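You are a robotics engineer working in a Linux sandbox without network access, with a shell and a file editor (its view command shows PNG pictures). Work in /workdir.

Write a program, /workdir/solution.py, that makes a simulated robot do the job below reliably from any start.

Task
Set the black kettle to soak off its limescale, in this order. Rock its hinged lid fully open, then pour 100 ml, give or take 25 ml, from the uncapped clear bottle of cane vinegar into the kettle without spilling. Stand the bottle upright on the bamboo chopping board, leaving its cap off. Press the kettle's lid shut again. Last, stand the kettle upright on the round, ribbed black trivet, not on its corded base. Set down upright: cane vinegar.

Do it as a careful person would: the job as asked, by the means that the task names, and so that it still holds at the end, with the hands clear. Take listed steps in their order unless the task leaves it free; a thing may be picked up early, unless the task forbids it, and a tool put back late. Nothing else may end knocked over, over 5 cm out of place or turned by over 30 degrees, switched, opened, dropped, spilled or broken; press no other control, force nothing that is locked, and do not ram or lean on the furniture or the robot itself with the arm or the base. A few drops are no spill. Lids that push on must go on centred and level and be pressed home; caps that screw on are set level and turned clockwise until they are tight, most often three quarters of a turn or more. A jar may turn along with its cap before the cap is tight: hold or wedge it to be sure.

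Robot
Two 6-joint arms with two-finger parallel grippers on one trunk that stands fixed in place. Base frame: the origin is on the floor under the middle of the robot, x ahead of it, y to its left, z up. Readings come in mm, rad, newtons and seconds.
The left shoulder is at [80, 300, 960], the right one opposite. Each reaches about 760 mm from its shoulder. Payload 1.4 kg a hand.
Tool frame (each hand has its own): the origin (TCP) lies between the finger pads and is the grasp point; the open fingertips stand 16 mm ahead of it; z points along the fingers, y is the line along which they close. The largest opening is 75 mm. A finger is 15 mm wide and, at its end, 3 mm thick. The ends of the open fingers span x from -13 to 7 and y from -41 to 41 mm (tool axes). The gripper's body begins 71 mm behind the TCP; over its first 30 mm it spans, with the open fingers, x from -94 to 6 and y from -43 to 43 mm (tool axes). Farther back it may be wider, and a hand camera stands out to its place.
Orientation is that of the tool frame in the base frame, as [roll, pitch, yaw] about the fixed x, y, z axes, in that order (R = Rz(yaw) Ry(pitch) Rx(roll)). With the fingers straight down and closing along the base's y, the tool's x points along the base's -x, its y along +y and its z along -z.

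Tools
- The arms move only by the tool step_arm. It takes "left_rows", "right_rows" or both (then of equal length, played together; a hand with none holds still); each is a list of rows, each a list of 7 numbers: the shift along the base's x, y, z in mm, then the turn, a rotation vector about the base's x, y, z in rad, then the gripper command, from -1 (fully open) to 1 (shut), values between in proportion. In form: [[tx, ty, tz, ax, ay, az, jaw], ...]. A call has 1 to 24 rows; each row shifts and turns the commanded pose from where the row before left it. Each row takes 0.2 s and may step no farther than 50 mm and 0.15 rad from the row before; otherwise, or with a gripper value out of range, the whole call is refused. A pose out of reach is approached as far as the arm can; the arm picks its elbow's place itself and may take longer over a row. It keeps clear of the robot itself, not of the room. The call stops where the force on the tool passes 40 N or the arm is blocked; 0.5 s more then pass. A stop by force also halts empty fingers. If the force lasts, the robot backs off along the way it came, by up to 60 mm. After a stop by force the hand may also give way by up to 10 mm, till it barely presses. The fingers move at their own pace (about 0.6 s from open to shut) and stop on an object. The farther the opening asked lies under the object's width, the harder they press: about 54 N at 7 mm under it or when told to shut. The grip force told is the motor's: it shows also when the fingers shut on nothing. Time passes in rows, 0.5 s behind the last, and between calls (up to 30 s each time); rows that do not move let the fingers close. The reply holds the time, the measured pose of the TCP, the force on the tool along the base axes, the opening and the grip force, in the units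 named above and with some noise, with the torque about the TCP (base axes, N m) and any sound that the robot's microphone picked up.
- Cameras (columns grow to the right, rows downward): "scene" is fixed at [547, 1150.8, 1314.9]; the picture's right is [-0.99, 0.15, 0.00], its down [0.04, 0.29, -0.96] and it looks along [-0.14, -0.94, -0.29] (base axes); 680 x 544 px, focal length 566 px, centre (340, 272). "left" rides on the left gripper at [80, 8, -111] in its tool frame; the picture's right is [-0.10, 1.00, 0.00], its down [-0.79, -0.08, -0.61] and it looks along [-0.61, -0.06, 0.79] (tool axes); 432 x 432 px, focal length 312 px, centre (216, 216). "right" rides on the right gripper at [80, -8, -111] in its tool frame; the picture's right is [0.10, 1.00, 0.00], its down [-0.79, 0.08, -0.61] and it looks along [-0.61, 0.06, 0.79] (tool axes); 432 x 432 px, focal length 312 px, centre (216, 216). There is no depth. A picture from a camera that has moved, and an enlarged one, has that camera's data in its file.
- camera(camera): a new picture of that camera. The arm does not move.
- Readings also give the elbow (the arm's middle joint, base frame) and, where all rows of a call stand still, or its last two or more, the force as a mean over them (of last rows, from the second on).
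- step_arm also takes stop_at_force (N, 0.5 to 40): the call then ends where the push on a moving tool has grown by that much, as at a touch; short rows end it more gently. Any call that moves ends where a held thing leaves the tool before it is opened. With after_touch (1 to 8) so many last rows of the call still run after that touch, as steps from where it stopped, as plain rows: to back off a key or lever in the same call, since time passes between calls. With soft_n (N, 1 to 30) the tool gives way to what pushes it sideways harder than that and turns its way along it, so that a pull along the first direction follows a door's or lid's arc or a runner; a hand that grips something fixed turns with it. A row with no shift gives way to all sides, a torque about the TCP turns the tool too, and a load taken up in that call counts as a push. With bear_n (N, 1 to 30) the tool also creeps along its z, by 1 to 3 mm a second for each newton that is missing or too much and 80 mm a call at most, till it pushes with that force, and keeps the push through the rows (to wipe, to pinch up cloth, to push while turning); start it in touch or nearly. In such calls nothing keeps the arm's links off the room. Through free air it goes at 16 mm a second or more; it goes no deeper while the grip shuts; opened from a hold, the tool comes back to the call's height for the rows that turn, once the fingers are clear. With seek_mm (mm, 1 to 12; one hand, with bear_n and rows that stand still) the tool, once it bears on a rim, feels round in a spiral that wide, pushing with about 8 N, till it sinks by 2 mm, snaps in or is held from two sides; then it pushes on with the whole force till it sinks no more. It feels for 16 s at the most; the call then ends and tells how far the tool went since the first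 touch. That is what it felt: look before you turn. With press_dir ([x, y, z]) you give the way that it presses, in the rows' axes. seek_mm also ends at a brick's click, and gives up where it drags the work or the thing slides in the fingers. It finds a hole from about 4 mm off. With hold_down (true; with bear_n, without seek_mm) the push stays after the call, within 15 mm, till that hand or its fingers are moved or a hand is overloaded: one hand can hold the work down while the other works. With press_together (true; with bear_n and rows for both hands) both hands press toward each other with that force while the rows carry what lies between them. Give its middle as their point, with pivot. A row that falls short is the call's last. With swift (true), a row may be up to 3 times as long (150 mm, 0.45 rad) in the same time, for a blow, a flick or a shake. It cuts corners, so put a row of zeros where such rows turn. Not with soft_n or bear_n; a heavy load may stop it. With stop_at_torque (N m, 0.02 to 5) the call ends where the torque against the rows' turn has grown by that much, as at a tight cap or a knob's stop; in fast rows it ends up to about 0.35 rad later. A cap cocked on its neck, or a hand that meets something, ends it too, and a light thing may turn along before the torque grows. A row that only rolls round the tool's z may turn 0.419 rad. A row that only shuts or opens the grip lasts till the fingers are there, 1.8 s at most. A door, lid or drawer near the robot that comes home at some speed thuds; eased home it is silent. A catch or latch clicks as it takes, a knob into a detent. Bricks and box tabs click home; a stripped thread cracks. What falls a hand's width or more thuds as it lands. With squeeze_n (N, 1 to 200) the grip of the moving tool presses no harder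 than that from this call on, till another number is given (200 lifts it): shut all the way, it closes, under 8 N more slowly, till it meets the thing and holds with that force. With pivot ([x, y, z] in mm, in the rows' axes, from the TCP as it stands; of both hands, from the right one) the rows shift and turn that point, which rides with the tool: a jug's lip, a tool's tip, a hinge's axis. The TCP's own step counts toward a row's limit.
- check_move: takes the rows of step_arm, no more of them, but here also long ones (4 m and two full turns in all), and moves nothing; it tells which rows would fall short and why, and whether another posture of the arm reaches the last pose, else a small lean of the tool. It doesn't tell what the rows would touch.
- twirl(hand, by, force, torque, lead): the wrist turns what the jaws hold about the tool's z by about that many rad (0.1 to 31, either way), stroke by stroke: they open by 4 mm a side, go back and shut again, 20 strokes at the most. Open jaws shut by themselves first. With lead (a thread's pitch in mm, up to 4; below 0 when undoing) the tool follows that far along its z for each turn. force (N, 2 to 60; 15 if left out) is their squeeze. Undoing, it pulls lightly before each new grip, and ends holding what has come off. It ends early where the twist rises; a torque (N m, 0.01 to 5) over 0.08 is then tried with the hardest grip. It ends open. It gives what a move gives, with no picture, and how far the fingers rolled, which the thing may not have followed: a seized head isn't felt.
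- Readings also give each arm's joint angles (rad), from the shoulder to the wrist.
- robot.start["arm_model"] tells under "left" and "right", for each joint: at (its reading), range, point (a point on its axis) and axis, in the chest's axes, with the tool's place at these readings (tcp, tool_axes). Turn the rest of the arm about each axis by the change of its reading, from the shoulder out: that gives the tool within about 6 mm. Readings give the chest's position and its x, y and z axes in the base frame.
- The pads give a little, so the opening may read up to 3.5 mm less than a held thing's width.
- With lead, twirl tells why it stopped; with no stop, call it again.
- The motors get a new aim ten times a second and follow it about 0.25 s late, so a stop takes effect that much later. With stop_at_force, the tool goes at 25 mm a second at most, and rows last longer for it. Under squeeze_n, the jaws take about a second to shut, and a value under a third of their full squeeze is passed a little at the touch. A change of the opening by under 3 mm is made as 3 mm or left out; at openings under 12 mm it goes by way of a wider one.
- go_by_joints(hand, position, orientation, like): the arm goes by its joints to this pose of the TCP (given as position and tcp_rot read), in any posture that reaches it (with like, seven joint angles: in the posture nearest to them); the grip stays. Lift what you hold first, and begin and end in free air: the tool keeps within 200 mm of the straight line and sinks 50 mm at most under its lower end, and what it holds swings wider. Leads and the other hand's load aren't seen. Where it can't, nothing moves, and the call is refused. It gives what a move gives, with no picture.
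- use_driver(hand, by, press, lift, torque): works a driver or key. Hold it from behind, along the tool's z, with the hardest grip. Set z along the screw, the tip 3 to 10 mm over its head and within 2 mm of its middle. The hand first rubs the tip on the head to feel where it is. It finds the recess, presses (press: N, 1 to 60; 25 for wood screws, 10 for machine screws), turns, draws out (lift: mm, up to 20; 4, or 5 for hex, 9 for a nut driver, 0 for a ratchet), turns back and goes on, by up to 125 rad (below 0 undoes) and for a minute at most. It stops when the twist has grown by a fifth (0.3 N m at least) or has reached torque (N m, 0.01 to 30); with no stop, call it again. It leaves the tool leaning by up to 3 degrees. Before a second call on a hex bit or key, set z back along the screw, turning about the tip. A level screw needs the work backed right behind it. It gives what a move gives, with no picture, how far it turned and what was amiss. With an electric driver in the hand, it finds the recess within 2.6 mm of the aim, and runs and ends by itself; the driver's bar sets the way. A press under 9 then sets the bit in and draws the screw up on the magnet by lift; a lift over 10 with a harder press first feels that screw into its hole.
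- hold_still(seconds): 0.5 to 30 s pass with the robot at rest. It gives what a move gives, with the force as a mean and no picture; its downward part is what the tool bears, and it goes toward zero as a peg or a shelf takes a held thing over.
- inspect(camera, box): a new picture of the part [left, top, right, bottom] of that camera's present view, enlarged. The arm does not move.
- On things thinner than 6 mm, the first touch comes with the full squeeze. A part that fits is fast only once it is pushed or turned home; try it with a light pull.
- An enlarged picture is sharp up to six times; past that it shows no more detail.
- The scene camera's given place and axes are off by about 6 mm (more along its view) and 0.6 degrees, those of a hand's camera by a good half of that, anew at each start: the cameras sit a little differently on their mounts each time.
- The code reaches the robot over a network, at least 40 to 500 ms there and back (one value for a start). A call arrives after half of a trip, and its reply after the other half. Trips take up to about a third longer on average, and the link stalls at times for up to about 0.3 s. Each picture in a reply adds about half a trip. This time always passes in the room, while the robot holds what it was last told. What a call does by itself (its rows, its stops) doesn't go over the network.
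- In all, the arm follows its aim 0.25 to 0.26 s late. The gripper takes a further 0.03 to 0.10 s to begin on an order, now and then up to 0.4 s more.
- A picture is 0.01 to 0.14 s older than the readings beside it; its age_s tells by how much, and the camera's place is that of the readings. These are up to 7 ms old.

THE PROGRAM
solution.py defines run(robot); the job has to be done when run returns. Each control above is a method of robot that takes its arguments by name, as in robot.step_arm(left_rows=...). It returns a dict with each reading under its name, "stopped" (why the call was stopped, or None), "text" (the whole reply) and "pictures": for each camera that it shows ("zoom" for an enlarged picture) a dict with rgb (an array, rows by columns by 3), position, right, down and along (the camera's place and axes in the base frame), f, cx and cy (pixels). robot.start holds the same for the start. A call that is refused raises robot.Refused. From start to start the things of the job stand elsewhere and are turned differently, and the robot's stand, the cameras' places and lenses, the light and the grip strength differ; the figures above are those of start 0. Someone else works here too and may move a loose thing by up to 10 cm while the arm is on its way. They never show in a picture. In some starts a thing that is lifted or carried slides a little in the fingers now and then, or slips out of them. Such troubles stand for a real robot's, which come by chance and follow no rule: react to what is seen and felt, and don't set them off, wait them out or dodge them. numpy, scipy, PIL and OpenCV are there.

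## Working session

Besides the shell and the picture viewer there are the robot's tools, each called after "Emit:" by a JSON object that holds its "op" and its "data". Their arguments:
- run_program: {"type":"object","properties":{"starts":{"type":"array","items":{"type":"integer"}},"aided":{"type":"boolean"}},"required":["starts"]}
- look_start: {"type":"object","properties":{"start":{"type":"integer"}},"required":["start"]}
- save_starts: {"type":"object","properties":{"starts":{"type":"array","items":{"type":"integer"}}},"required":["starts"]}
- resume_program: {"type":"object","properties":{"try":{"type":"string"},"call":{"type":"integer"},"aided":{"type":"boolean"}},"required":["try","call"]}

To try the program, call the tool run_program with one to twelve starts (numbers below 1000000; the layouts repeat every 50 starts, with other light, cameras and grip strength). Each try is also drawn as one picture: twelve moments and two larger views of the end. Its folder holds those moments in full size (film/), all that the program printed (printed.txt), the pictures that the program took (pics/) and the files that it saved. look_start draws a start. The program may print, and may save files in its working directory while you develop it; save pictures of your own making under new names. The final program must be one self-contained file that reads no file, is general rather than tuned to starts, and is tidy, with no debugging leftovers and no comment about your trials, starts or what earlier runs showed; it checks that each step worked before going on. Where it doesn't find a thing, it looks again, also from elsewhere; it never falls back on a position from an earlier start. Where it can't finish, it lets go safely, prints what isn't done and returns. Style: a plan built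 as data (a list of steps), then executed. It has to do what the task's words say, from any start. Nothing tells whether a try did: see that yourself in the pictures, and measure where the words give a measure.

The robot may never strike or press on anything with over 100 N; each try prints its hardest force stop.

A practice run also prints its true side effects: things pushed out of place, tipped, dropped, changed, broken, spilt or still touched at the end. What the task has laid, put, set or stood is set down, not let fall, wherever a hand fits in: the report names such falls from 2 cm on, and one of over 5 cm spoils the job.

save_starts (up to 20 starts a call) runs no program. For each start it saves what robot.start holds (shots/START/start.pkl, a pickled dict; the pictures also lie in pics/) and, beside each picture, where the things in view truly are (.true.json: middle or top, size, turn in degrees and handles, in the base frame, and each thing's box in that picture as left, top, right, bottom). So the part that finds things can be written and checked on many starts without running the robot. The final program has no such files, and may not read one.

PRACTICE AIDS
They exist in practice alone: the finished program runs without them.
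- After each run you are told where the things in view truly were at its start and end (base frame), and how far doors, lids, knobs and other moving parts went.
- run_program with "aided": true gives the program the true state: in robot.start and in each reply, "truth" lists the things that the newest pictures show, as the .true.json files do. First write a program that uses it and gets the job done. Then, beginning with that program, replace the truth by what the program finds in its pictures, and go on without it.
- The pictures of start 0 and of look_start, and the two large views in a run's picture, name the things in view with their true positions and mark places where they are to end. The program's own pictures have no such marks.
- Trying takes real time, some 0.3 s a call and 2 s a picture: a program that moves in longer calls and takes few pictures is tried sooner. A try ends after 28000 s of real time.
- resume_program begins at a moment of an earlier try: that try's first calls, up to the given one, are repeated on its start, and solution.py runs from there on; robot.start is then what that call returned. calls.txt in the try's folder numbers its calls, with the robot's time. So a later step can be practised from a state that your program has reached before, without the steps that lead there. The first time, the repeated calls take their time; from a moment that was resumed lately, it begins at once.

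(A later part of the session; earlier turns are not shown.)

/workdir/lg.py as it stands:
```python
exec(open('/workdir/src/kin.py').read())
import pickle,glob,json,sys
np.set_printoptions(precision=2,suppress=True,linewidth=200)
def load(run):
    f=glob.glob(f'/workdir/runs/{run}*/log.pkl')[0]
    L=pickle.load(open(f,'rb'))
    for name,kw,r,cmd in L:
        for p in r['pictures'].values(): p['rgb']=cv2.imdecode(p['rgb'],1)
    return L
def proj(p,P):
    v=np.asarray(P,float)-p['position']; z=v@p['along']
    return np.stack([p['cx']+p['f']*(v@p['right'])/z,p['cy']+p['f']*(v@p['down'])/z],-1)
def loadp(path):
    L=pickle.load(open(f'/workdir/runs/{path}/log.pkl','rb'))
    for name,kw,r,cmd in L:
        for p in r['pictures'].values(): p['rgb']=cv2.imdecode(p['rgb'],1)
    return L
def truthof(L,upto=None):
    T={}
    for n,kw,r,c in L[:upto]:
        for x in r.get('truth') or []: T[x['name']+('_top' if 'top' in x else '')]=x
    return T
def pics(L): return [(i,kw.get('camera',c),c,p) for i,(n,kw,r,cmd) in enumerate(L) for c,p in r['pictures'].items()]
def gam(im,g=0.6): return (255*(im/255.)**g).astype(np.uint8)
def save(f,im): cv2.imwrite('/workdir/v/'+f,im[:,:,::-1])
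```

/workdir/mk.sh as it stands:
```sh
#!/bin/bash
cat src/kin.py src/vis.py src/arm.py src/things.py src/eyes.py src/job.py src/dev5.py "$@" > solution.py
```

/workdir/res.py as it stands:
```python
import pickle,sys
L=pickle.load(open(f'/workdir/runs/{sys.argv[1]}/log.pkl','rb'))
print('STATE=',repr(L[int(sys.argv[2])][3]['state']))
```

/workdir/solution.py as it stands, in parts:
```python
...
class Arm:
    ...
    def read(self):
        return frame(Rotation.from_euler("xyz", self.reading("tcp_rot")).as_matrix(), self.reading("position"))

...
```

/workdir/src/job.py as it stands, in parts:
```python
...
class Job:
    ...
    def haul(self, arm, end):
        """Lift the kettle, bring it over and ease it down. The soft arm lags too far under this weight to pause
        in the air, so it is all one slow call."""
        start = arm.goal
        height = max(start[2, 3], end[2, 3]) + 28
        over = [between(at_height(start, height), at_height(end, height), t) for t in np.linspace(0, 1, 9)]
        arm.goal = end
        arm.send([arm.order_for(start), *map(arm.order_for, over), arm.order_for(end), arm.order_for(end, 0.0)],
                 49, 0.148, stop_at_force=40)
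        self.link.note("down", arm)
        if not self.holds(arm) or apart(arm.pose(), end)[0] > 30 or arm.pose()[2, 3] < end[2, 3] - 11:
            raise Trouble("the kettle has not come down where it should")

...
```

```bash
cd /workdir && cat src/dev5.py; cat pv.py; cat mont.py; cat off.py
```

```text
import pickle, traceback
PEEK=True
def kaxis(T): return np.array(T['kettle']['centre'][:2])-28*heading(np.radians(T['kettle']['yaw']))[:2]
NOTES=[]
def out(*a): NOTES.append(' '.join(str(v) for v in a))
class DevLink(Link):
    def __init__(s, robot):
        super().__init__(robot); s.log = [('start', {}, dict(robot.start), {})]; s.n = 0; s.job=None
    def call(s, name, **kw):
        r = super().call(name, **kw); s.n += 1
        if r.get('stopped') or 'out of reach' in r['text']: out('  !!', s.n, r.get('stopped') or 'out of reach')
        if 'heard' in r['text']: out('  heard', s.n, [l for l in r['text'].split('\n') if 'heard' in l])
        s.log.append((name, kw, dict(r), {}))
        return r
    def mark(s, tag=''):
        j=s.job; st={'job':{k:v for k,v in j.__dict__.items() if k not in ('link','scene','left','right','eyes','kettle','trivet','bottle','things','sightings')}}
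        st['ss']={k.name:(v.pose,v.lid,v.view) for k,v in j.sightings.items() if v}
        for k in ('left','right','kettle','trivet','bottle'): st[k]={a:b for a,b in getattr(j,k).__dict__.items() if a not in ('link','body','cover','picture','load')}
        for a,e in j.eyes.items(): st['eye'+a.hand]={k:v for k,v in e.__dict__.items() if k not in ('link','arm')}
        st['scene']=j.scene.whole.pose; w=dict(s.start['pictures']['scene']); w['rgb']=w['rgb'].shape; st['whole']=w
        s.log[-1][3]['state']=pickle.dumps(st); out('MARK', s.n, 't', s.state['t'], tag)
    def save(s):
        o = []
        for name, kw, r, cmd in s.log:
            r = dict(r); r['pictures'] = {c: {k: (cv2.imencode('.png', v)[1] if k == 'rgb' else v) for k, v in p.items()} for c, p in (r.get('pictures') or {}).items()}
            o.append((name, kw, r, cmd))
        pickle.dump(o, open('log.pkl', 'wb')); open('notes.txt','w').write('\n'.join(NOTES)+'\n')
    def truth(s):
        T = {}
        for _, _, r, _ in s.log:
            for x in r.get('truth') or []: T[x['name'] + ('_top' if 'top' in x else '')] = x
        return T
    def err(s,t):
        T=s.truth(); k={'bottle':'cane vinegar bottle'}.get(t.name,t.name)
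        if k not in T: return ''
        c=kaxis(T) if k=='kettle' else T[k]['centre'][:2]
        return f"err {(t.place()[:2]-c).round()} tilt {T[k]['tilt']}"+(' yaw %.0f lid %.0f/%s'%(np.degrees(wrap(t.yaw()-np.radians(T[k]['yaw']))),np.degrees(t.lid),T.get('kettle lid',{}).get('now')) if k=='kettle' else '')
    def overlay(s,pic,tc,thing):
        im=cv2.resize((255*(pic.rgb/255.)**.75).astype(np.uint8),None,fx=1.5,fy=1.5,interpolation=cv2.INTER_CUBIC)
        h=cv2.resize(pic.seen,im.shape[1::-1])<.5; im[h]=im[h]*0.8+np.array([0,0,50])
        for m,c in zip(thing.marks(tc),[(255,0,0),(255,128,0),(255,255,0),(255,255,0),(255,0,255)]):
            if len(m.points):
                for p in placed(pic,m,tc)[0]: cv2.circle(im,tuple(int(round(v)) for v in np.clip((p+.5)*1.5-.5,-999,2999)),1,c,-1)
        cv2.imwrite('o%03d_%s.jpg'%(s.n,thing.name),im[:,:,::-1])
    def peek(s,P,half=150):
        s.job.scene.zoom(np.asarray(P)+np.array([(a,0,b) for a in (-1,1) for b in (-1,1)])*half)
    def note(s,tag,*a):
        if tag=='look':
            pic,tc,t,x,spread,share=a; s.overlay(pic,tc,t); s.log[-1][3]['fit']=(t.name,tc,np.packbits(pic.seen>.5))
            out('   look',s.n,t.name,'share %.2f'%share,'x',(x/spread).round(1),s.err(t.at(t.moved(x[6:]),t.lid+x[9])))
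        elif tag=='seat':
            pic,tc,t,x,share=a; s.overlay(pic,tc,t); out('   seat',s.n,'share %.2f'%share,x[:3].round(1),np.degrees(x[3:]).round(1))
        elif tag=='survey':
            for t in a[0]: out('   survey',s.n,t.name,'%.2f'%t.share,t.place().round(),s.err(t)); s.overlay(t.picture,(t.view,t.view@lid_frame(t.lid)),t)
        elif tag=='route':
            arm,route,spare,posts=a; c=min(clearance(arm.hand,q,posts[1:]).min() for q in route) if len(posts)>1 else 99
            if spare<0 or c<20: out('   route',s.n,arm.hand,len(route),'spare %.0f things %.0f'%(spare,c))
        elif tag=='unmoved':
            f,t=a; out('   unmoved',s.n,t.name,f and ('%.2f'%f.share,(f.place()-t.place()).round()))
            if f: s.overlay(f.picture,(f.view,f.view@lid_frame(f.lid)),f)
        elif tag in ('pinch','down'):
            say(a[0],tag)
            if PEEK and tag=='down': s.peek((a[0].pose()@a[0].load.seat)[:3,3]+80*Z,130); t=a[0].load.thing; out('     ',s.err(t.at(a[0].pose()@a[0].load.seat)),'foot %.0f'%(a[0].pose()@a[0].load.seat)[2,3])
        elif tag=='weigh':
            g,pn,tr=a; W=g@tr/(pn@tr); m=(W[0::2]+W[1::2])/2
            out('   weigh',s.n,'%.3f sd %.3f'%(m.mean(),m.std(ddof=1)),'joints',(g[:,1:4]/pn[1:4]).mean(0),'band %.2f'%((W[0::2]-W[1::2]).mean()/2))
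        elif tag=='tip':
            arm,held,tilt=a; say(arm,'tip %.1f at %.2f'%(tilt,tilt_of(arm.pose()@held)))
            if PEEK:
                s.peek(s.job.kettle.place()+Z*230,170); b=s.truth().get('cane vinegar bottle')
                if b: out('     true tilt',b['tilt'],'err',(carry(arm.pose()@held,101.5*Z)-b['centre']).round())
        elif tag=='sink':
            if not NOTES[-1].startswith('   sink'): out('   sink',s.n)
            NOTES[-1]+=' %d:%.1f(%.0f)'%a
        elif tag=='trouble': out('TROUBLE',s.n,[f.name for f in traceback.extract_tb(__import__('sys').exc_info()[2])][1:],__import__('sys').exc_info()[1]); s.call('camera',camera='scene')
        else: out('  ',tag,s.n,*[np.round(v,2) if isinstance(v,(float,np.ndarray)) else v for v in a])
def say(a, tag=''):
    e = a.pose(); g = a.goal
    out('  ',tag,a.link.n, 't', a.link.state['t'], 'p', e[:3, 3].round(), 'off', (e - g)[:3, 3].round(1), np.degrees(rotvec(e[:3, :3] @ g[:3, :3].T)).round(1), 'lag %.0f' % apart(a.read(), a.order)[0], 'gap', a.reading('finger_gap'),'ofs',np.degrees(a.offsets).round(1))
def main(d,j,first=0,last=99):
    for words,step in PLAN[first:last]:
        if not carry_out(j,words,step): print('NOT DONE',words); return
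        d.mark(step.__name__)
def run(robot):
    np.set_printoptions(precision=2, suppress=True, linewidth=220)
    d = DevLink(robot); st=pickle.loads(STATE) if 'STATE' in globals() else None
    if st: w=st['whole']; w['rgb']=np.zeros(w['rgb'],np.uint8); d.start={'pictures':{'scene':w}}
    j=d.job=Job(d)
    if st:
        j.__dict__.update(st['job']); j.scene.whole.pose=st['scene']
        for k in ('left','right','kettle','trivet','bottle'): getattr(j,k).__dict__.update(st[k])
        for a,e in j.eyes.items(): e.__dict__.update(st['eye'+a.hand])
        for k,v in st['ss'].items(): t=j.sightings[getattr(j,k)]=getattr(j,k).at(*v[:2]); t.view=v[2]
    try: main(d, j, *globals().get('STEPS',()))
    except Exception: traceback.print_exc(file=__import__('sys').stdout)
    finally: d.save()
exec(open('off.py').read())
L=loadp(sys.argv[1]); ims=[]
for i in map(int,sys.argv[2:]):
    im=gam(list(L[i][2]['pictures'].values())[0]['rgb'],.6).copy(); cv2.putText(im,str(i),(5,25),0,.8,(255,255,0),2); ims.append(im)
save('a.png',tile(ims,min(3,len(ims)),560))
import sys,numpy as np,cv2
# mont.py out cols size gamma files...
out,cols,size,g=sys.argv[1],int(sys.argv[2]),int(sys.argv[3]),float(sys.argv[4]); ims=[]
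for f in sys.argv[5:]:
    im=cv2.imread(f); s=size/im.shape[0]; im=cv2.resize(im,None,fx=s,fy=s,interpolation=cv2.INTER_AREA if s<1 else cv2.INTER_CUBIC)
    im=(255*(im/255.)**g).astype(np.uint8); cv2.putText(im,f.split('/')[-1][:-4],(3,14),0,0.5,(0,255,255),1); ims.append(im)
W=max(i.shape[1] for i in ims); H=max(i.shape[0] for i in ims)
ims=[np.pad(i,((0,H-i.shape[0]),(0,W-i.shape[1]),(0,0))) for i in ims]
while len(ims)%cols: ims.append(ims[0]*0)
cv2.imwrite(out,np.vstack([np.hstack(ims[i:i+cols]) for i in range(0,len(ims),cols)]))
exec(open('lg.py').read())
for f in ['vis','arm','things','eyes']: exec(open(f'src/{f}.py').read())
def overlay(pic,tc,thing):
    k=2 if pic.rgb.shape[0]<500 else 1.5
    im=cv2.resize(gam(pic.rgb,.75),None,fx=k,fy=k,interpolation=cv2.INTER_CUBIC); im[cv2.resize(pic.seen,im.shape[1::-1])<.5]//=2
    for m,c in zip(thing.marks(tc),[(255,0,0),(255,128,0),(255,255,0),(255,255,0),(255,0,255)]):
        if len(m.points):
            for p in placed(pic,m,tc)[0]: cv2.circle(im,tuple(int(round(v)) for v in np.clip((p+.5)*k-.5,-999,2999)),1,c,-1)
    return im
def kaxis(T): return np.array(T['kettle']['centre'][:2])-28*heading(np.radians(T['kettle']['yaw']))[:2]
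def tile(ims,cols,h=500):
    ims=[cv2.resize(i,(int(i.shape[1]*h/i.shape[0]),h),interpolation=cv2.INTER_AREA) for i in ims]; W=max(i.shape[1] for i in ims)
    ims=[np.pad(i,((0,0),(0,W-i.shape[1]),(0,0))) for i in ims]
    while len(ims)%cols: ims.append(ims[0]*0)
    return np.vstack([np.hstack(ims[i:i+cols]) for i in range(0,len(ims),cols)])
```

```bash
cd /workdir && grep MARK runs/030_start53/notes.txt; python3 res.py 030_start53 243 > cmd.py; echo "STEPS=(9,11)" >> cmd.py; ./mk.sh cmd.py; python3 -c "import ast;ast.parse(open('solution.py').read())"
```

```text
MARK 7 t 14.1 get_ready
MARK 13 t 14.1 survey
MARK 47 t 60.1 turn_kettle
MARK 63 t 82.2 open_lid
MARK 76 t 110.3 weigh_empty_hand
MARK 105 t 154.2 bottle_to_trivet
MARK 201 t 325.7 pour
MARK 228 t 366.3 bottle_to_board
MARK 243 t 393.3 shut_lid
MARK 257 t 435.5 kettle_to_trivet
```

Emit:
{"op": "resume_program", "data": {"try": "030_start53", "call": 243, "aided": true}}

```text
start 53: the program ran to its end; ended at 442 s after 18 calls; force stops 0; side effects: none; picture: runs/032_start53/film.png
truly, at the start (base frame, mm): kettle lid middle [490.0, -139.0, 1099.0], turned to -0.0 degrees (shut 0.0, open 82.0); cane vinegar bottle middle [615.0, 121.0, 1001.0], turned 74.0 degrees; kettle middle [518.0, -139.0, 998.0], turned 2.0 degrees; chopping board top [560.0, 520.0, 918.0], turned -90.0 degrees; trivet top [446.0, 89.0, 918.0], turned 87.0 degrees; bottle cap middle [500.0, 240.0, 909.0], turned -90.0 degrees; mug middle [480.0, -410.0, 947.0], turned -150.0 degrees; trivet middle [446.0, 89.0, 909.0], turned 87.0 degrees; spotted baking dish middle [500.0, 550.0, 939.0], turned -105.0 degrees; browned chicken drumstick middle [530.0, 514.0, 947.0], turned -90.0 degrees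; bamboo chopping board middle [565.0, 519.0, 914.0], turned -92.0 degrees; browned chicken thigh middle [484.0, 590.0, 946.0], turned -90.0 degrees; crockery cupboard door middle [405.0, 337.0, 510.0], turned to 0.0 degrees (shut 0.0, open 94.0); kettle base middle [749.0, -337.0, 911.0], turned 180.0 degrees
truly, at the end (base frame, mm): kettle lid middle [458.0, 89.0, 1117.0], turned to -0.0 degrees (shut 0.0, open 82.0); cane vinegar bottle middle [671.0, 370.0, 1019.0], turned 98.0 degrees; kettle middle [467.0, 63.0, 1016.0], turned -69.0 degrees; chopping board top [560.0, 520.0, 918.0], turned -90.0 degrees; mug middle [480.0, -410.0, 947.0], turned -150.0 degrees
truly, parts that move: kettle lid turns from 0 (shut) to 82 (open) degrees: -0 at the start, -0 to -0 on the way, -0 at the end; crockery cupboard door turns from 0 (shut) to 94 (open) degrees: 0 at the start, 0 to 0 on the way, 0 at the end; kettle switch turns from 0 (shut) to 14 (open) degrees: 0 at the start, 0 to 0 on the way, 0 at the end
```

```bash
cd /workdir && cat runs/032_start53/notes.txt runs/032_start53/printed.txt; ls runs/032_start53 runs/032_start53/film
```

```text
   look 2 kettle share 0.98 x [-0.1  0.1 -0.2 -0.1 -0.   0.4 -0.4  0.1  0.   0. ] err [-1.  7.] tilt 0 yaw 1 lid -0/-0.0
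   look 5 kettle share 0.97 x [-0.  -0.  -0.  -0.  -0.1 -0.  -0.   0.1  0.   0. ] err [-1.  7.] tilt 0 yaw 1 lid -0/-0.0
   pinch 7 t 403.4 p [ 514. -231. 1000.] off [ 0.4 -1.4  0.7] [-2.  -0.3  0.7] lag 5 gap 22.0 ofs [-0.2  0.9 -1.2  1.7  1.2  1.7]
   unmoved 8 trivet ('0.91', array([ 0., -0.,  0.]))
   down 9 t 426.1 p [ 508.  -17. 1018.] off [-4.4  2.3  1. ] [-1.7 -0.5  1.3] lag 8 gap 22.0 ofs [-0.2  0.9 -1.2  1.7  1.2  1.7]
      err [-3.  5.] tilt 1 yaw 1 lid 0/-0.0 foot 915
   look 13 kettle share 1.00 x [-0.3  0.   0.1  0.1 -0.1  0.5 -0.3  0.7  0.2  0. ] err [-3. 10.] tilt 0 yaw 2 lid -0/-0.0
MARK 14 t 434.8 kettle_to_trivet
   look 16 kettle share 0.65 x [ 0.5 -0.3 -0.1 -0.3 -0.9 -0.6  0.2 -0.1 -0.1  0.3] err [-1.  9.] tilt 0 yaw 1 lid 0/-0.0
MARK 18 t 442.0 check_result
runs/032_start53:
calls.txt
film
film.png
log.pkl
notes.txt
o002_kettle.jpg
o005_kettle.jpg
o008_trivet.jpg
o013_kettle.jpg
o016_kettle.jpg
pics
printed.txt
solution.py

runs/032_start53/film:
00_393s.png
01_393s.png
02_393s.png
03_426s.png
04_426s.png
05_426s.png
06_426s.png
07_426s.png
08_426s.png
09_442s.png
10_442s.png
11_442s.png
```

View /workdir/runs/032_start53/film.png

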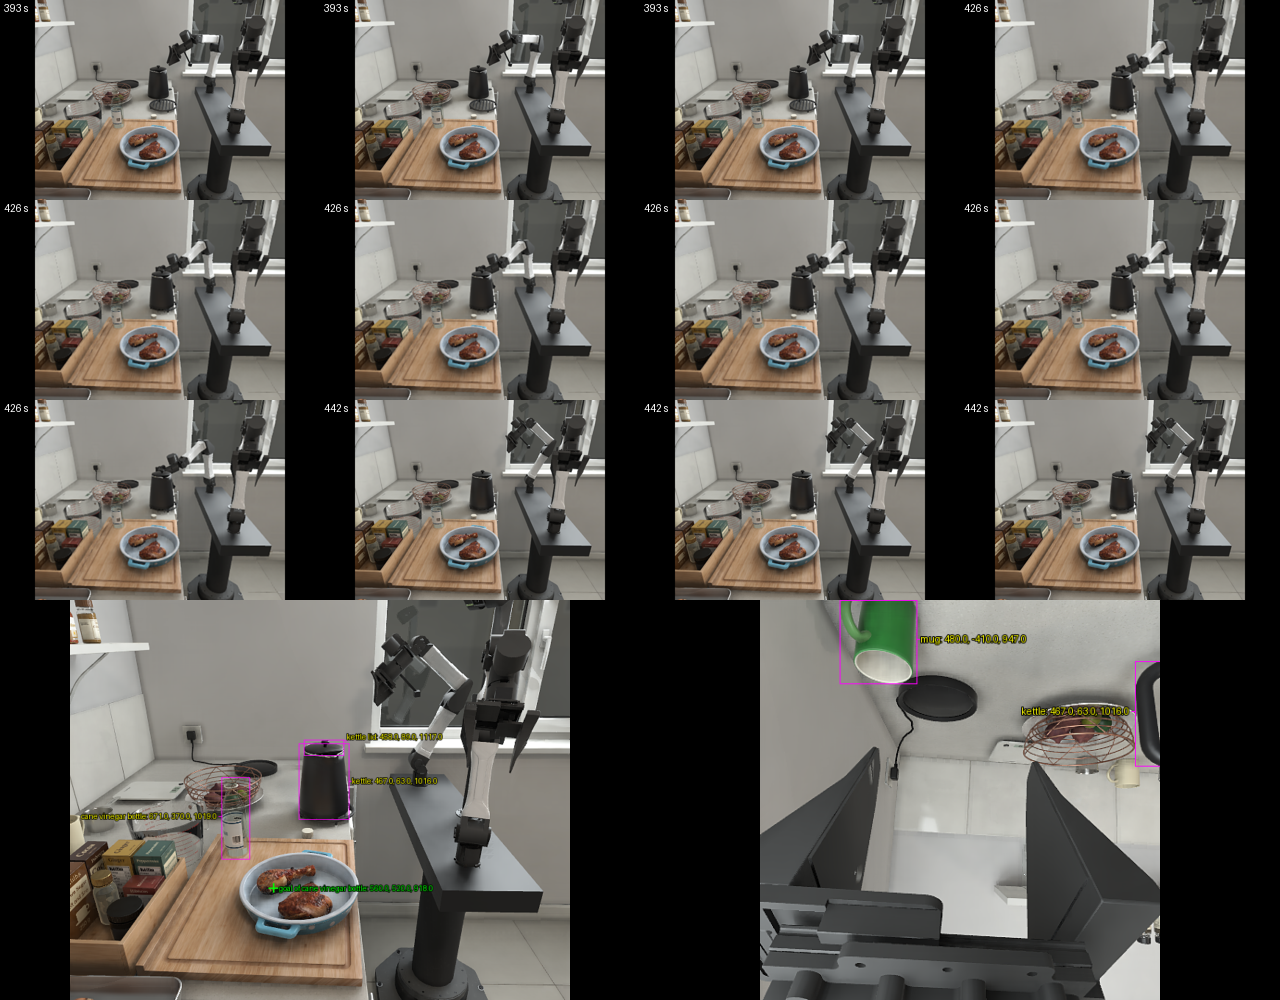

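```bash
cd /workdir && sed -i 's/height = max(start\[2, 3\], end\[2, 3\]) + 28/height = max(start[2, 3], end[2, 3]) + CARRY/' src/job.py && grep -n "CARRY" src/job.py && ./mk.sh
```

```text
8:CLUTTER, CARRY = 100.0, 30.0
306:        height = max(start[2, 3], end[2, 3]) + CARRY
363:        height = end[2, 3] + COUNTER + LEDGE + CARRY - foot[2]
390:        neck, height = bottle.place() + NECK * Z, COUNTER + LEDGE + CARRY + NECK
```

Emit:
{"op": "run_program", "data": {"starts": [100,101,104,105,107,113,114,119,152,156], "aided": false}}

```text
start 100: the program ran to its end; ended at 667 s after 402 calls; force stops 0; side effects: none; picture: runs/033_start100/film.png
truly, at the start (base frame, mm): kettle lid middle [484.0, -261.0, 1099.0], turned to -0.0 degrees (shut 0.0, open 82.0); cane vinegar bottle middle [594.0, 169.0, 1001.0], turned -107.0 degrees; kettle middle [469.0, -237.0, 998.0], turned 122.0 degrees; chopping board top [510.0, 470.0, 918.0], turned -90.0 degrees; trivet top [430.0, 40.0, 918.0], turned -90.0 degrees; bottle cap middle [450.0, 190.0, 909.0], turned -90.0 degrees; mug middle [430.0, -460.0, 947.0], turned -150.0 degrees; spotted baking dish middle [450.0, 500.0, 939.0], turned -105.0 degrees; browned chicken drumstick middle [480.0, 464.0, 947.0], turned -90.0 degrees; browned chicken thigh middle [434.0, 540.0, 946.0], turned -90.0 degrees; bamboo chopping board middle [515.0, 469.0, 914.0], turned -92.0 degrees; trivet middle [430.0, 40.0, 909.0], turned -90.0 degrees; kettle switch middle [539.0, -166.0, 922.0], turned to -0.0 degrees (shut 0.0, open 14.0)
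truly, at the end (base frame, mm): kettle lid middle [445.0, 39.0, 1117.0], turned to -0.0 degrees (shut 0.0, open 82.0); cane vinegar bottle middle [604.0, 315.0, 1019.0], turned -89.0 degrees; kettle middle [462.0, 17.0, 1016.0], turned -52.0 degrees; chopping board top [510.0, 470.0, 918.0], turned -90.0 degrees; mug middle [430.0, -460.0, 947.0], turned -150.0 degrees; kettle switch middle [400.0, -61.0, 940.0], turned to 0.0 degrees (shut 0.0, open 14.0); browned chicken thigh middle [434.0, 540.0, 946.0], turned -90.0 degrees; spotted baking dish middle [450.0, 500.0, 939.0], turned -105.0 degrees
truly, parts that move: kettle lid turns from 0 (shut) to 82 (open) degrees: -0 at the start, -0 to 82 on the way, -0 at the end; kettle switch turns from 0 (shut) to 14 (open) degrees: -0 at the start, -0 to -0 on the way, 0 at the end
Trouble with 'pour 100 ml of vinegar into the kettle': hold_still was refused: the controller broke the call off; the robot may have moved
Trouble with 'pour 100 ml of vinegar into the kettle': the right arm stopped: stopped in row 7 (right hand): the held thing left the tool; the commanded pose is now the measured one
Poured 93 ml by weight

start 101: the program ran to its end; ended at 585 s after 365 calls; force stops 0; side effects: none; picture: runs/033_start101/film.png
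truly, at the start (base frame, mm): kettle lid middle [520.0, -240.0, 1099.0], turned to -0.0 degrees (shut 0.0, open 82.0); cane vinegar bottle middle [666.0, 137.0, 1001.0], turned 17.0 degrees; kettle middle [535.0, -216.0, 998.0], turned 60.0 degrees; chopping board top [610.0, 470.0, 918.0], turned -90.0 degrees; trivet top [503.0, 23.0, 918.0], turned -1.0 degrees; bottle cap middle [550.0, 190.0, 909.0], turned -90.0 degrees; mug middle [530.0, -460.0, 947.0], turned -150.0 degrees; spotted baking dish middle [550.0, 500.0, 939.0], turned -105.0 degrees; kettle switch middle [630.0, -243.0, 922.0], turned to -0.0 degrees (shut 0.0, open 14.0); browned chicken drumstick middle [580.0, 464.0, 947.0], turned -90.0 degrees; browned chicken thigh middle [534.0, 540.0, 946.0], turned -90.0 degrees; trivet middle [503.0, 23.0, 909.0], turned -1.0 degrees; bamboo chopping board middle [615.0, 469.0, 914.0], turned -92.0 degrees; crockery cupboard door middle [455.0, 287.0, 510.0], turned to 0.0 degrees (shut 0.0, open 94.0)
truly, at the end (base frame, mm): kettle lid middle [517.0, 23.0, 1117.0], turned to -0.0 degrees (shut 0.0, open 82.0); cane vinegar bottle middle [672.0, 346.0, 1019.0], turned 24.0 degrees; kettle middle [528.0, -3.0, 1016.0], turned -66.0 degrees; chopping board top [610.0, 470.0, 918.0], turned -90.0 degrees; kettle switch middle [450.0, -65.0, 940.0], turned to 0.0 degrees (shut 0.0, open 14.0); mug middle [530.0, -460.0, 947.0], turned -150.0 degrees
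truly, parts that move: kettle lid turns from 0 (shut) to 82 (open) degrees: -0 at the start, -0 to 82 on the way, -0 at the end; kettle switch turns from 0 (shut) to 14 (open) degrees: -0 at the start, -0 to -0 on the way, 0 at the end; crockery cupboard door turns from 0 (shut) to 94 (open) degrees: 0 at the start, 0 to 0 on the way, 0 at the end
Trouble with 'pour 100 ml of vinegar into the kettle': hold_still was refused: the controller broke the call off; the robot may have moved
Poured 95 ml by weight

start 104: the program ran to its end; ended at 1120 s after 771 calls; force stops 0; side effects: none; picture: runs/033_start104/film.png
truly, at the start (base frame, mm): kettle lid middle [613.0, -324.0, 1099.0], turned to -0.0 degrees (shut 0.0, open 82.0); cane vinegar bottle middle [715.0, -61.0, 1001.0], turned -178.0 degrees; kettle middle [588.0, -336.0, 998.0], turned -154.0 degrees; chopping board top [660.0, 370.0, 918.0], turned -90.0 degrees; trivet top [560.0, -46.0, 918.0], turned -7.0 degrees; kettle switch middle [523.0, -260.0, 922.0], turned to -0.0 degrees (shut 0.0, open 14.0); trivet middle [560.0, -46.0, 909.0], turned -7.0 degrees; spotted baking dish middle [600.0, 400.0, 939.0], turned -105.0 degrees; browned chicken thigh middle [584.0, 440.0, 946.0], turned -90.0 degrees; mug middle [580.0, -560.0, 947.0], turned -150.0 degrees; browned chicken drumstick middle [630.0, 364.0, 947.0], turned -90.0 degrees; bottle cap middle [600.0, 90.0, 909.0], turned -90.0 degrees; bamboo chopping board middle [665.0, 369.0, 914.0], turned -92.0 degrees; crockery cupboard door middle [505.0, 187.0, 510.0], turned to 0.0 degrees (shut 0.0, open 94.0)
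truly, at the end (base frame, mm): kettle lid middle [579.0, -39.0, 1117.0], turned to -0.0 degrees (shut 0.0, open 82.0); cane vinegar bottle middle [760.0, 220.0, 1019.0], turned -145.0 degrees; kettle middle [579.0, -67.0, 1016.0], turned -90.0 degrees; chopping board top [660.0, 370.0, 918.0], turned -90.0 degrees; kettle switch middle [482.0, -91.0, 940.0], turned to 0.0 degrees (shut 0.0, open 14.0)
truly, parts that move: kettle lid turns from 0 (shut) to 82 (open) degrees: -0 at the start, -0 to 82 on the way, -0 at the end; kettle switch turns from 0 (shut) to 14 (open) degrees: -0 at the start, -0 to -0 on the way, 0 at the end; crockery cupboard door turns from 0 (shut) to 94 (open) degrees: 0 at the start, 0 to 0 on the way, 0 at the end
Trouble with 'pour 100 ml of vinegar into the kettle': the right arm has no clear way
Trouble with 'pour 100 ml of vinegar into the kettle': the right arm stopped: stopped in row 7 (right hand): the held thing left the tool; the commanded pose is now the measured one
Trouble with 'pour 100 ml of vinegar into the kettle': the bottle has slid in the fingers
Trouble with 'pour 100 ml of vinegar into the kettle': the kettle is not where it was last seen
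Trouble with 'pour 100 ml of vinegar into the kettle': the kettle is not where it was last seen
Trouble with 'pour 100 ml of vinegar into the kettle': the right arm has no clear way
Trouble with 'pour 100 ml of vinegar into the kettle': the bottle has slid in the fingers
Poured 90 ml by weight
Trouble with 'stand the bottle on the chopping board': the bottle has slid in the fingers

start 105: the program ran to its end; ended at 409 s after 235 calls; force stops 0; side effects: none; picture: runs/033_start105/film.png
truly, at the start (base frame, mm): kettle lid middle [562.0, -161.0, 1099.0], turned to -0.0 degrees (shut 0.0, open 82.0); cane vinegar bottle middle [558.0, 176.0, 1001.0], turned 81.0 degrees; kettle middle [562.0, -189.0, 998.0], turned -87.0 degrees; chopping board top [560.0, 520.0, 918.0], turned -90.0 degrees; bottle cap middle [500.0, 240.0, 909.0], turned -90.0 degrees; mug middle [480.0, -410.0, 947.0], turned -150.0 degrees; spotted baking dish middle [500.0, 550.0, 939.0], turned -105.0 degrees; browned chicken drumstick middle [530.0, 514.0, 947.0], turned -90.0 degrees; trivet middle [510.0, 35.0, 909.0], turned -2.0 degrees; bamboo chopping board middle [565.0, 519.0, 914.0], turned -92.0 degrees; browned chicken thigh middle [484.0, 590.0, 946.0], turned -90.0 degrees; crockery cupboard door middle [405.0, 337.0, 510.0], turned to 0.0 degrees (shut 0.0, open 94.0); kettle base middle [749.0, -337.0, 911.0], turned 180.0 degrees
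truly, at the end (base frame, mm): kettle lid middle [532.0, 31.0, 1117.0], turned to -0.0 degrees (shut 0.0, open 82.0); cane vinegar bottle middle [656.0, 348.0, 1019.0], turned 98.0 degrees; kettle middle [537.0, 4.0, 1016.0], turned -77.0 degrees; chopping board top [560.0, 520.0, 918.0], turned -90.0 degrees; mug middle [480.0, -410.0, 947.0], turned -150.0 degrees; kettle switch middle [448.0, -41.0, 940.0], turned to 0.0 degrees (shut 0.0, open 14.0)
truly, parts that move: kettle lid turns from 0 (shut) to 82 (open) degrees: -0 at the start, -0 to 82 on the way, -0 at the end; crockery cupboard door turns from 0 (shut) to 94 (open) degrees: 0 at the start, 0 to 0 on the way, 0 at the end; kettle switch turns from 0 (shut) to 14 (open) degrees: -0 at the start, -0 to -0 on the way, 0 at the end
Poured 94 ml by weight

start 107: the program ran to its end; ended at 490 s after 303 calls; force stops 0; side effects: none; picture: runs/033_start107/film.png
truly, at the start (base frame, mm): kettle lid middle [551.0, -203.0, 1099.0], turned to -0.0 degrees (shut 0.0, open 82.0); cane vinegar bottle middle [658.0, 183.0, 1001.0], turned -13.0 degrees; kettle middle [556.0, -231.0, 998.0], turned -79.0 degrees; chopping board top [610.0, 470.0, 918.0], turned -90.0 degrees; trivet top [529.0, 33.0, 918.0], turned -174.0 degrees; kettle switch middle [465.0, -272.0, 922.0], turned to -0.0 degrees (shut 0.0, open 14.0); bottle cap middle [550.0, 190.0, 909.0], turned -90.0 degrees; mug middle [530.0, -460.0, 947.0], turned -150.0 degrees; spotted baking dish middle [550.0, 500.0, 939.0], turned -105.0 degrees; browned chicken drumstick middle [580.0, 464.0, 947.0], turned -90.0 degrees; browned chicken thigh middle [534.0, 540.0, 946.0], turned -90.0 degrees; trivet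 middle [529.0, 33.0, 909.0], turned -174.0 degrees; bamboo chopping board middle [615.0, 469.0, 914.0], turned -92.0 degrees; crockery cupboard door middle [455.0, 287.0, 510.0], turned to 0.0 degrees (shut 0.0, open 94.0)
truly, at the end (base frame, mm): kettle lid middle [541.0, 34.0, 1117.0], turned to -0.0 degrees (shut 0.0, open 82.0); cane vinegar bottle middle [725.0, 322.0, 1019.0], turned -7.0 degrees; kettle middle [548.0, 7.0, 1016.0], turned -74.0 degrees; chopping board top [610.0, 470.0, 918.0], turned -90.0 degrees; mug middle [530.0, -460.0, 947.0], turned -150.0 degrees; kettle switch middle [462.0, -43.0, 940.0], turned to 0.0 degrees (shut 0.0, open 14.0)
truly, parts that move: kettle lid turns from 0 (shut) to 82 (open) degrees: -0 at the start, -0 to 82 on the way, -0 at the end; kettle switch turns from 0 (shut) to 14 (open) degrees: -0 at the start, -0 to -0 on the way, 0 at the end; crockery cupboard door turns from 0 (shut) to 94 (open) degrees: 0 at the start, 0 to 0 on the way, 0 at the end
Trouble with 'pour 100 ml of vinegar into the kettle': hold_still was refused: the controller broke the call off; the robot may have moved
Poured 96 ml by weight

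start 113: the program ran to its end; ended at 807 s after 419 calls; force stops 0; side effects: none; picture: runs/033_start113/film.png
truly, at the start (base frame, mm): kettle lid middle [405.0, -137.0, 1099.0], turned to -0.0 degrees (shut 0.0, open 82.0); cane vinegar bottle middle [582.0, 207.0, 1001.0], turned -19.0 degrees; kettle middle [433.0, -136.0, 998.0], turned 4.0 degrees; chopping board top [510.0, 520.0, 918.0], turned -90.0 degrees; trivet top [416.0, 81.0, 918.0], turned -85.0 degrees; kettle switch middle [463.0, -231.0, 922.0], turned to -0.0 degrees (shut 0.0, open 14.0); mug middle [430.0, -410.0, 947.0], turned -150.0 degrees; kettle base middle [699.0, -337.0, 911.0], turned 180.0 degrees; spotted baking dish middle [450.0, 550.0, 939.0], turned -105.0 degrees; browned chicken thigh middle [434.0, 590.0, 946.0], turned -90.0 degrees; browned chicken drumstick middle [480.0, 514.0, 947.0], turned -90.0 degrees; bamboo chopping board middle [515.0, 519.0, 914.0], turned -92.0 degrees; bottle cap middle [450.0, 240.0, 909.0], turned -90.0 degrees; red onion middle [704.0, -30.0, 934.0], turned -92.0 degrees; lime middle [687.0, 17.0, 930.0], turned -92.0 degrees; copper wire basket middle [743.0, 6.0, 950.0], turned -90.0 degrees
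truly, at the end (base frame, mm): kettle lid middle [431.0, 81.0, 1117.0], turned to -0.0 degrees (shut 0.0, open 82.0); cane vinegar bottle middle [614.0, 383.0, 1019.0], turned -6.0 degrees; kettle middle [442.0, 55.0, 1016.0], turned -67.0 degrees; mug middle [430.0, -410.0, 947.0], turned -150.0 degrees; browned chicken thigh middle [434.0, 590.0, 946.0], turned -90.0 degrees; spotted baking dish middle [450.0, 550.0, 939.0], turned -105.0 degrees
truly, parts that move: kettle lid turns from 0 (shut) to 82 (open) degrees: -0 at the start, -0 to 82 on the way, -0 at the end; kettle switch turns from 0 (shut) to 14 (open) degrees: -0 at the start, -0 to -0 on the way, 0 at the end
Trouble with 'pour 100 ml of vinegar into the kettle': the right arm has no clear way
Trouble with 'pour 100 ml of vinegar into the kettle': hold_still was refused: the controller broke the call off; the robot may have moved
Poured 90 ml by weight

start 114: the program ran to its end; ended at 571 s after 343 calls; force stops 0; side effects: none; picture: runs/033_start114/film.png
truly, at the start (base frame, mm): kettle lid middle [573.0, -330.0, 1099.0], turned to -0.0 degrees (shut 0.0, open 82.0); cane vinegar bottle middle [644.0, 124.0, 1001.0], turned -88.0 degrees; kettle middle [581.0, -303.0, 998.0], turned 73.0 degrees; chopping board top [610.0, 420.0, 918.0], turned -90.0 degrees; trivet top [530.0, -10.0, 918.0], turned -90.0 degrees; spotted baking dish middle [550.0, 450.0, 939.0], turned -105.0 degrees; bottle cap middle [550.0, 140.0, 909.0], turned -90.0 degrees; browned chicken thigh middle [534.0, 490.0, 946.0], turned -90.0 degrees; mug middle [530.0, -510.0, 947.0], turned -150.0 degrees; browned chicken drumstick middle [580.0, 414.0, 947.0], turned -90.0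 degrees; bamboo chopping board middle [615.0, 419.0, 914.0], turned -92.0 degrees; trivet middle [530.0, -10.0, 909.0], turned -90.0 degrees; kettle switch middle [681.0, -309.0, 922.0], turned to -0.0 degrees (shut 0.0, open 14.0); crockery cupboard door middle [455.0, 237.0, 510.0], turned to 0.0 degrees (shut 0.0, open 94.0)
truly, at the end (base frame, mm): kettle lid middle [547.0, -14.0, 1117.0], turned to -0.0 degrees (shut 0.0, open 82.0); cane vinegar bottle middle [728.0, 274.0, 1019.0], turned -76.0 degrees; kettle middle [551.0, -42.0, 1016.0], turned -81.0 degrees; chopping board top [610.0, 420.0, 918.0], turned -90.0 degrees; kettle switch middle [460.0, -81.0, 940.0], turned to 0.0 degrees (shut 0.0, open 14.0); mug middle [530.0, -510.0, 947.0], turned -150.0 degrees
truly, parts that move: kettle lid turns from 0 (shut) to 82 (open) degrees: -0 at the start, -0 to 82 on the way, -0 at the end; kettle switch turns from 0 (shut) to 14 (open) degrees: -0 at the start, -0 to -0 on the way, 0 at the end; crockery cupboard door turns from 0 (shut) to 94 (open) degrees: 0 at the start, 0 to 0 on the way, 0 at the end
Trouble with 'pour 100 ml of vinegar into the kettle': the right arm has no clear way
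Poured 101 ml by weight

start 119: the program ran to its end; ended at 504 s after 263 calls; force stops 0; side effects: none; picture: runs/033_start119/film.png
truly, at the start (base frame, mm): kettle lid middle [558.0, -345.0, 1099.0], turned to -0.0 degrees (shut 0.0, open 82.0); cane vinegar bottle middle [736.0, 63.0, 1001.0], turned 15.0 degrees; kettle middle [580.0, -328.0, 998.0], turned 40.0 degrees; chopping board top [660.0, 370.0, 918.0], turned -90.0 degrees; trivet top [584.0, -71.0, 918.0], turned 90.0 degrees; spotted baking dish middle [600.0, 400.0, 939.0], turned -105.0 degrees; browned chicken thigh middle [584.0, 440.0, 946.0], turned -90.0 degrees; browned chicken drumstick middle [630.0, 364.0, 947.0], turned -90.0 degrees; bottle cap middle [600.0, 90.0, 909.0], turned -90.0 degrees; trivet middle [584.0, -71.0, 909.0], turned 90.0 degrees; kettle switch middle [660.0, -386.0, 922.0], turned to -0.0 degrees (shut 0.0, open 14.0); bamboo chopping board middle [665.0, 369.0, 914.0], turned -92.0 degrees; mug middle [580.0, -560.0, 947.0], turned -150.0 degrees; crockery cupboard door middle [505.0, 187.0, 510.0], turned to 0.0 degrees (shut 0.0, open 94.0)
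truly, at the end (base frame, mm): kettle lid middle [594.0, -69.0, 1117.0], turned to -0.0 degrees (shut 0.0, open 82.0); cane vinegar bottle middle [746.0, 227.0, 1019.0], turned 31.0 degrees; kettle middle [597.0, -97.0, 1016.0], turned -84.0 degrees; chopping board top [660.0, 370.0, 918.0], turned -90.0 degrees; kettle switch middle [504.0, -132.0, 940.0], turned to 0.0 degrees (shut 0.0, open 14.0)
truly, parts that move: kettle lid turns from 0 (shut) to 82 (open) degrees: -0 at the start, -0 to 82 on the way, -0 at the end; kettle switch turns from 0 (shut) to 14 (open) degrees: -0 at the start, -0 to -0 on the way, 0 at the end; crockery cupboard door turns from 0 (shut) to 94 (open) degrees: 0 at the start, 0 to 0 on the way, 0 at the end
Poured 98 ml by weight

start 152: the program ran to its end; ended at 570 s after 351 calls; force stops 0; side effects: none; picture: runs/033_start152/film.png
truly, at the start (base frame, mm): kettle lid middle [487.0, -148.0, 1099.0], turned to -0.0 degrees (shut 0.0, open 82.0); cane vinegar bottle middle [614.0, 156.0, 1001.0], turned 85.0 degrees; kettle middle [473.0, -173.0, 998.0], turned -118.0 degrees; trivet top [466.0, 86.0, 918.0], turned 170.0 degrees; kettle switch middle [377.0, -148.0, 922.0], turned to -0.0 degrees (shut 0.0, open 14.0); bottle cap middle [500.0, 240.0, 909.0], turned -90.0 degrees; mug middle [480.0, -410.0, 947.0], turned -150.0 degrees; trivet middle [466.0, 86.0, 909.0], turned 170.0 degrees; spotted baking dish middle [500.0, 550.0, 939.0], turned -105.0 degrees; browned chicken drumstick middle [530.0, 514.0, 947.0], turned -90.0 degrees; bamboo chopping board middle [565.0, 519.0, 914.0], turned -92.0 degrees; browned chicken thigh middle [484.0, 590.0, 946.0], turned -90.0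 degrees; crockery cupboard door middle [405.0, 337.0, 510.0], turned to 0.0 degrees (shut 0.0, open 94.0); kettle base middle [749.0, -337.0, 911.0], turned 180.0 degrees
truly, at the end (base frame, mm): kettle lid middle [480.0, 86.0, 1117.0], turned to -0.0 degrees (shut 0.0, open 82.0); cane vinegar bottle middle [665.0, 386.0, 1019.0], turned 121.0 degrees; kettle middle [489.0, 60.0, 1016.0], turned -69.0 degrees; mug middle [480.0, -410.0, 947.0], turned -150.0 degrees
truly, parts that move: kettle lid turns from 0 (shut) to 82 (open) degrees: -0 at the start, -0 to 82 on the way, -0 at the end; kettle switch turns from 0 (shut) to 14 (open) degrees: -0 at the start, -0 to -0 on the way, 0 at the end; crockery cupboard door turns from 0 (shut) to 94 (open) degrees: 0 at the start, 0 to 0 on the way, 0 at the end
Trouble with 'pour 100 ml of vinegar into the kettle': the right arm has no clear way
Poured 98 ml by weight

start 156: the program ran to its end; ended at 647 s after 376 calls; force stops 0; side effects: none; picture: runs/033_start156/film.png
truly, at the start (base frame, mm): kettle lid middle [537.0, -231.0, 1099.0], turned to -0.0 degrees (shut 0.0, open 82.0); cane vinegar bottle middle [639.0, 143.0, 1001.0], turned 73.0 degrees; kettle middle [525.0, -206.0, 998.0], turned 117.0 degrees; trivet top [471.0, 53.0, 918.0], turned 11.0 degrees; bottle cap middle [500.0, 190.0, 909.0], turned -90.0 degrees; mug middle [480.0, -460.0, 947.0], turned -150.0 degrees; spotted baking dish middle [500.0, 500.0, 939.0], turned -105.0 degrees; browned chicken drumstick middle [530.0, 464.0, 947.0], turned -90.0 degrees; trivet middle [471.0, 53.0, 909.0], turned 11.0 degrees; browned chicken thigh middle [484.0, 540.0, 946.0], turned -90.0 degrees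; bamboo chopping board middle [565.0, 469.0, 914.0], turned -92.0 degrees; kettle switch middle [600.0, -141.0, 922.0], turned to -0.0 degrees (shut 0.0, open 14.0); crockery cupboard door middle [405.0, 287.0, 510.0], turned to 0.0 degrees (shut 0.0, open 94.0)
truly, at the end (base frame, mm): kettle lid middle [485.0, 53.0, 1117.0], turned to -0.0 degrees (shut 0.0, open 82.0); cane vinegar bottle middle [643.0, 346.0, 1019.0], turned 85.0 degrees; kettle middle [495.0, 27.0, 1016.0], turned -66.0 degrees; mug middle [480.0, -460.0, 947.0], turned -150.0 degrees; browned chicken thigh middle [484.0, 540.0, 946.0], turned -90.0 degrees
truly, parts that move: kettle lid turns from 0 (shut) to 82 (open) degrees: -0 at the start, -0 to 82 on the way, -0 at the end; kettle switch turns from 0 (shut) to 14 (open) degrees: -0 at the start, -0 to -0 on the way, 0 at the end; crockery cupboard door turns from 0 (shut) to 94 (open) degrees: 0 at the start, 0 to 0 on the way, 0 at the end
Trouble with 'turn the kettle so that its lid and handle are in reach': the kettle is not where it was last seen
Trouble with 'pour 100 ml of vinegar into the kettle': hold_still was refused: the controller broke the call off; the robot may have moved
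Poured 98 ml by weight
```

```bash
cd /workdir; for s in 100 101 104 105 107 113 114 119 152 156; do echo "== $s"; grep -E 'TROUBLE|route|!!|poured' runs/033_start$s/notes.txt | cut -c1-230; done
```

```text
== 100
TROUBLE 182 ['pour', 'pour_down_to', 'tip', 'call', 'call'] hold_still was refused: the controller broke the call off; the robot may have moved
  !! 224 stopped in row 7 (right hand): the held thing left the tool; the commanded pose is now the measured one
TROUBLE 224 ['pour', 'lift_bottle', 'follow', 'send'] the right arm stopped: stopped in row 7 (right hand): the held thing left the tool; the commanded pose is now the measured one
   poured 325 261.32 167.91 87.4 2.41 169.8
== 101
TROUBLE 169 ['pour', 'pour_down_to', 'tip', 'call', 'call'] hold_still was refused: the controller broke the call off; the robot may have moved
   poured 261 220.9 135.89 89.48 2.89 139.98
   poured 282 220.9 125.71 89.97 2.69 127.24
== 104
TROUBLE 161 ['pour', 'pour_down_to', 'tip', 'choose'] the right arm has no clear way
  !! 232 stopped in row 7 (right hand): the held thing left the tool; the commanded pose is now the measured one
TROUBLE 232 ['pour', 'lift_bottle', 'follow', 'send'] the right arm stopped: stopped in row 7 (right hand): the held thing left the tool; the commanded pose is now the measured one
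TROUBLE 265 ['pour', 'check_seat'] the bottle has slid in the fingers
   poured 356 205.52 131.31 88.84 1.7 129.91
TROUBLE 361 ['pour', 'pour_down_to', 'tip', 'check_unmoved'] the kettle is not where it was last seen
TROUBLE 428 ['pour', 'pour_down_to', 'tip', 'check_unmoved'] the kettle is not where it was last seen
TROUBLE 494 ['pour', 'pour_down_to', 'tip', 'choose'] the right arm has no clear way
TROUBLE 564 ['pour', 'check_seat'] the bottle has slid in the fingers
   poured 657 205.52 115.78 90.22 2.54 119.96
TROUBLE 686 ['bottle_to_board', 'carry_bottle', 'check_seat'] the bottle has slid in the fingers
== 105
   poured 134 233.87 183.66 86.74 2.66 186.74
   poured 155 233.87 140.28 89.02 2.5 141.31
== 107
   poured 148 252.4 187.58 85.91 1.83 186.8
TROUBLE 155 ['pour', 'pour_down_to', 'tip', 'call', 'call'] hold_still was refused: the controller broke the call off; the robot may have moved
== 113
TROUBLE 151 ['pour', 'pour_down_to', 'tip', 'choose'] the right arm has no clear way
TROUBLE 221 ['pour', 'pour_down_to', 'tip', 'call', 'call'] hold_still was refused: the controller broke the call off; the robot may have moved
   poured 341 220.4 130.55 89.57 2.62 133.42
== 114
TROUBLE 163 ['pour', 'pour_down_to', 'tip', 'choose'] the right arm has no clear way
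   poured 247 221.58 160.54 87.6 2.14 161.21
   poured 268 221.58 120.7 89.79 2.19 121.45
== 119
   poured 165 267.22 220.67 85.16 3.23 226.19
   poured 187 267.22 169.28 87.39 2.25 167.0
== 152
   poured 153 257.75 199.4 85.81 2.54 201.91
TROUBLE 153 ['pour', 'pour_down_to', 'tip', 'choose'] the right arm has no clear way
   poured 270 257.75 159.54 87.71 2.11 158.56
== 156
TROUBLE 19 ['turn_kettle', 'make_sure_of', 'view', 'look'] the kettle is not where it was last seen
TROUBLE 180 ['pour', 'pour_down_to', 'tip', 'call', 'call'] hold_still was refused: the controller broke the call off; the robot may have moved
   poured 296 246.46 148.62 88.22 2.13 149.22
```

```bash
cd /workdir && grep -n -B3 -A3 hold_still runs/033_start101/calls.txt | cut -c1-200; grep -n -B8 -A25 TROUBLE runs/033_start101/notes.txt | cut -c1-220
```

```text
243-243 365.2 s step_arm
244-244 366.6 s step_arm
245-245 368.7 s step_arm
246:246 376.3 s hold_still
247-247 376.3 s inspect
248-248 381.7 s step_arm
249-249 382.9 s step_arm
--
264-264 411.6 s step_arm
265-265 413.2 s step_arm
266-266 415.6 s step_arm
267:267 423.1 s hold_still
268-268 423.1 s inspect
269-269 428.6 s step_arm
270-270 429.7 s step_arm
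48-   look 130 bottle share 0.72 x [-0.1 -0.3 -0.  -0.2 -0.   0.   0.   0.1 -0.   0. ] 
49-   pinch 134 t 197.9 p [ 519.   26. 1005.] off [ 0.2  0.2 -0.7] [-0.3  0.3  0.3] lag 4 gap 56.9 ofs [ 0.9  1.8 -1.6  2.9 -2.1 -0.8]
50-   seat 138 share 0.77 [ 0.4  0.  -1.1] [-0.2 -0.1  0.6]
51-   weigh 149 2.369 sd 0.091 joints [2.21 2.88 2.2 ] band 1.12
52-   seat 150 share 0.72 [ 0.8 -0.2 -0.3] [-0.1 -0.5  0.3]
53-   weigh 161 2.471 sd 0.076 joints [2.47 2.81 2.27] band 1.21
54-   seat 162 share 0.72 [-0.  -0.2 -0. ] [-0.1 -0.1  0.2]
55-   unmoved 164 kettle ('0.77', array([ 1., -0., -0.]))
56:TROUBLE 169 ['pour', 'pour_down_to', 'tip', 'call', 'call'] hold_still was refused: the controller broke the call off; the robot may have moved
57-   sink 175 6:3.0(21) 2:4.2(17) -2:4.0(13) -6:5.1(8) -10:4.6(3) -14:2.6(1) -18:0.2(1)
58-   down 181 t 279.0 p [ 523.   28. 1007.] off [ 3.6  2.1 18.6] [ 0.9 -1.5  0.2] lag 27 gap 55.8 ofs [ 0.9  1.8 -1.6  2.9 -2.1 -0.8]
59-       foot 919
60-   survey 193 kettle 0.67 [ 521. -166.  900.] 
61-   survey 193 bottle 0.72 [522.  38. 918.] 
62-   survey 193 trivet 0.58 [501.  38. 900.] 
63-   look 195 trivet share 0.82 x [ 0.1 -0.4  0.1 -0.6  0.1  0.  -0.3 -0.7  0.   0. ] 
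64-   front 197 [ 1.96 82.    0.82]
65-   look 198 kettle share 0.80 x [ 0.3 -0.1  0.5 -0.  -0.  -0.3  0.5 -0.9  0.   0. ] 
66-   look 201 bottle share 0.61 x [ 0.   0.2 -0.1  0.2  0.3  0.  -0.  -0.6 -0.   0. ] 
67-   look 204 bottle share 0.67 x [ 0.1  0.4 -0.2  0.4  0.2  0.2  0.2 -0.3  0.   0. ] 
68-   look 207 bottle share 0.69 x [-0.1 -0.2 -0.2 -0.   0.   0.1  0.1  0.1 -0.   0. ] 
69-   pinch 212 t 312.6 p [ 525.   31. 1005.] off [-0.1 -0.3 -0.8] [-0.4  0.3  0.2] lag 16 gap 56.2 ofs [ 1.1  1.8 -1.6  2.8 -1.9 -0.7]
70-   seat 216 share 0.76 [ 7.  -0.  -0.9] [-0.1  1.7  0.4]
71-   weigh 227 1.807 sd 0.028 joints [1.7  2.19 1.67] band 1.17
72-   seat 228 share 0.77 [-0.1 -0.1  0. ] [-0.2 -0.   0.5]
73-   weigh 239 1.899 sd 0.062 joints [1.92 2.41 1.58] band 1.14
74-   seat 240 share 0.75 [3.6 0.1 0.6] [-0.  -1.2  0.1]
75-   unmoved 242 kettle ('0.78', array([ 1.,  0., -0.]))
76-   tip 89.5 at 89.48 246 t 376.3 p [ 516.  -53. 1162.] off [-0.5 -0.9  6.8] [ 0.1 -0.3 -0.1] lag 15 gap 55.8 ofs [ 1.1  1.8 -1.6  2.8 -1.9 -0.7]
77-   weigh 260 1.635 sd 0.052 joints [1.68 1.91 1.43] band 1.16
78-   seat 261 share 0.65 [3.8 0.1 1.5] [-0.  -0.5  0.1]
79-   poured 261 220.9 135.89 89.48 2.89 139.98
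80-   unmoved 263 kettle ('0.77', array([1., 0., 0.]))
81-   tip 89.9 at 89.97 267 t 423.1 p [ 516.  -57. 1160.] off [-0.7 -0.8  4.2] [-0.2 -0.6  0.1] lag 14 gap 55.8 ofs [ 1.1  1.8 -1.6  2.8 -1.9 -0.7]
```

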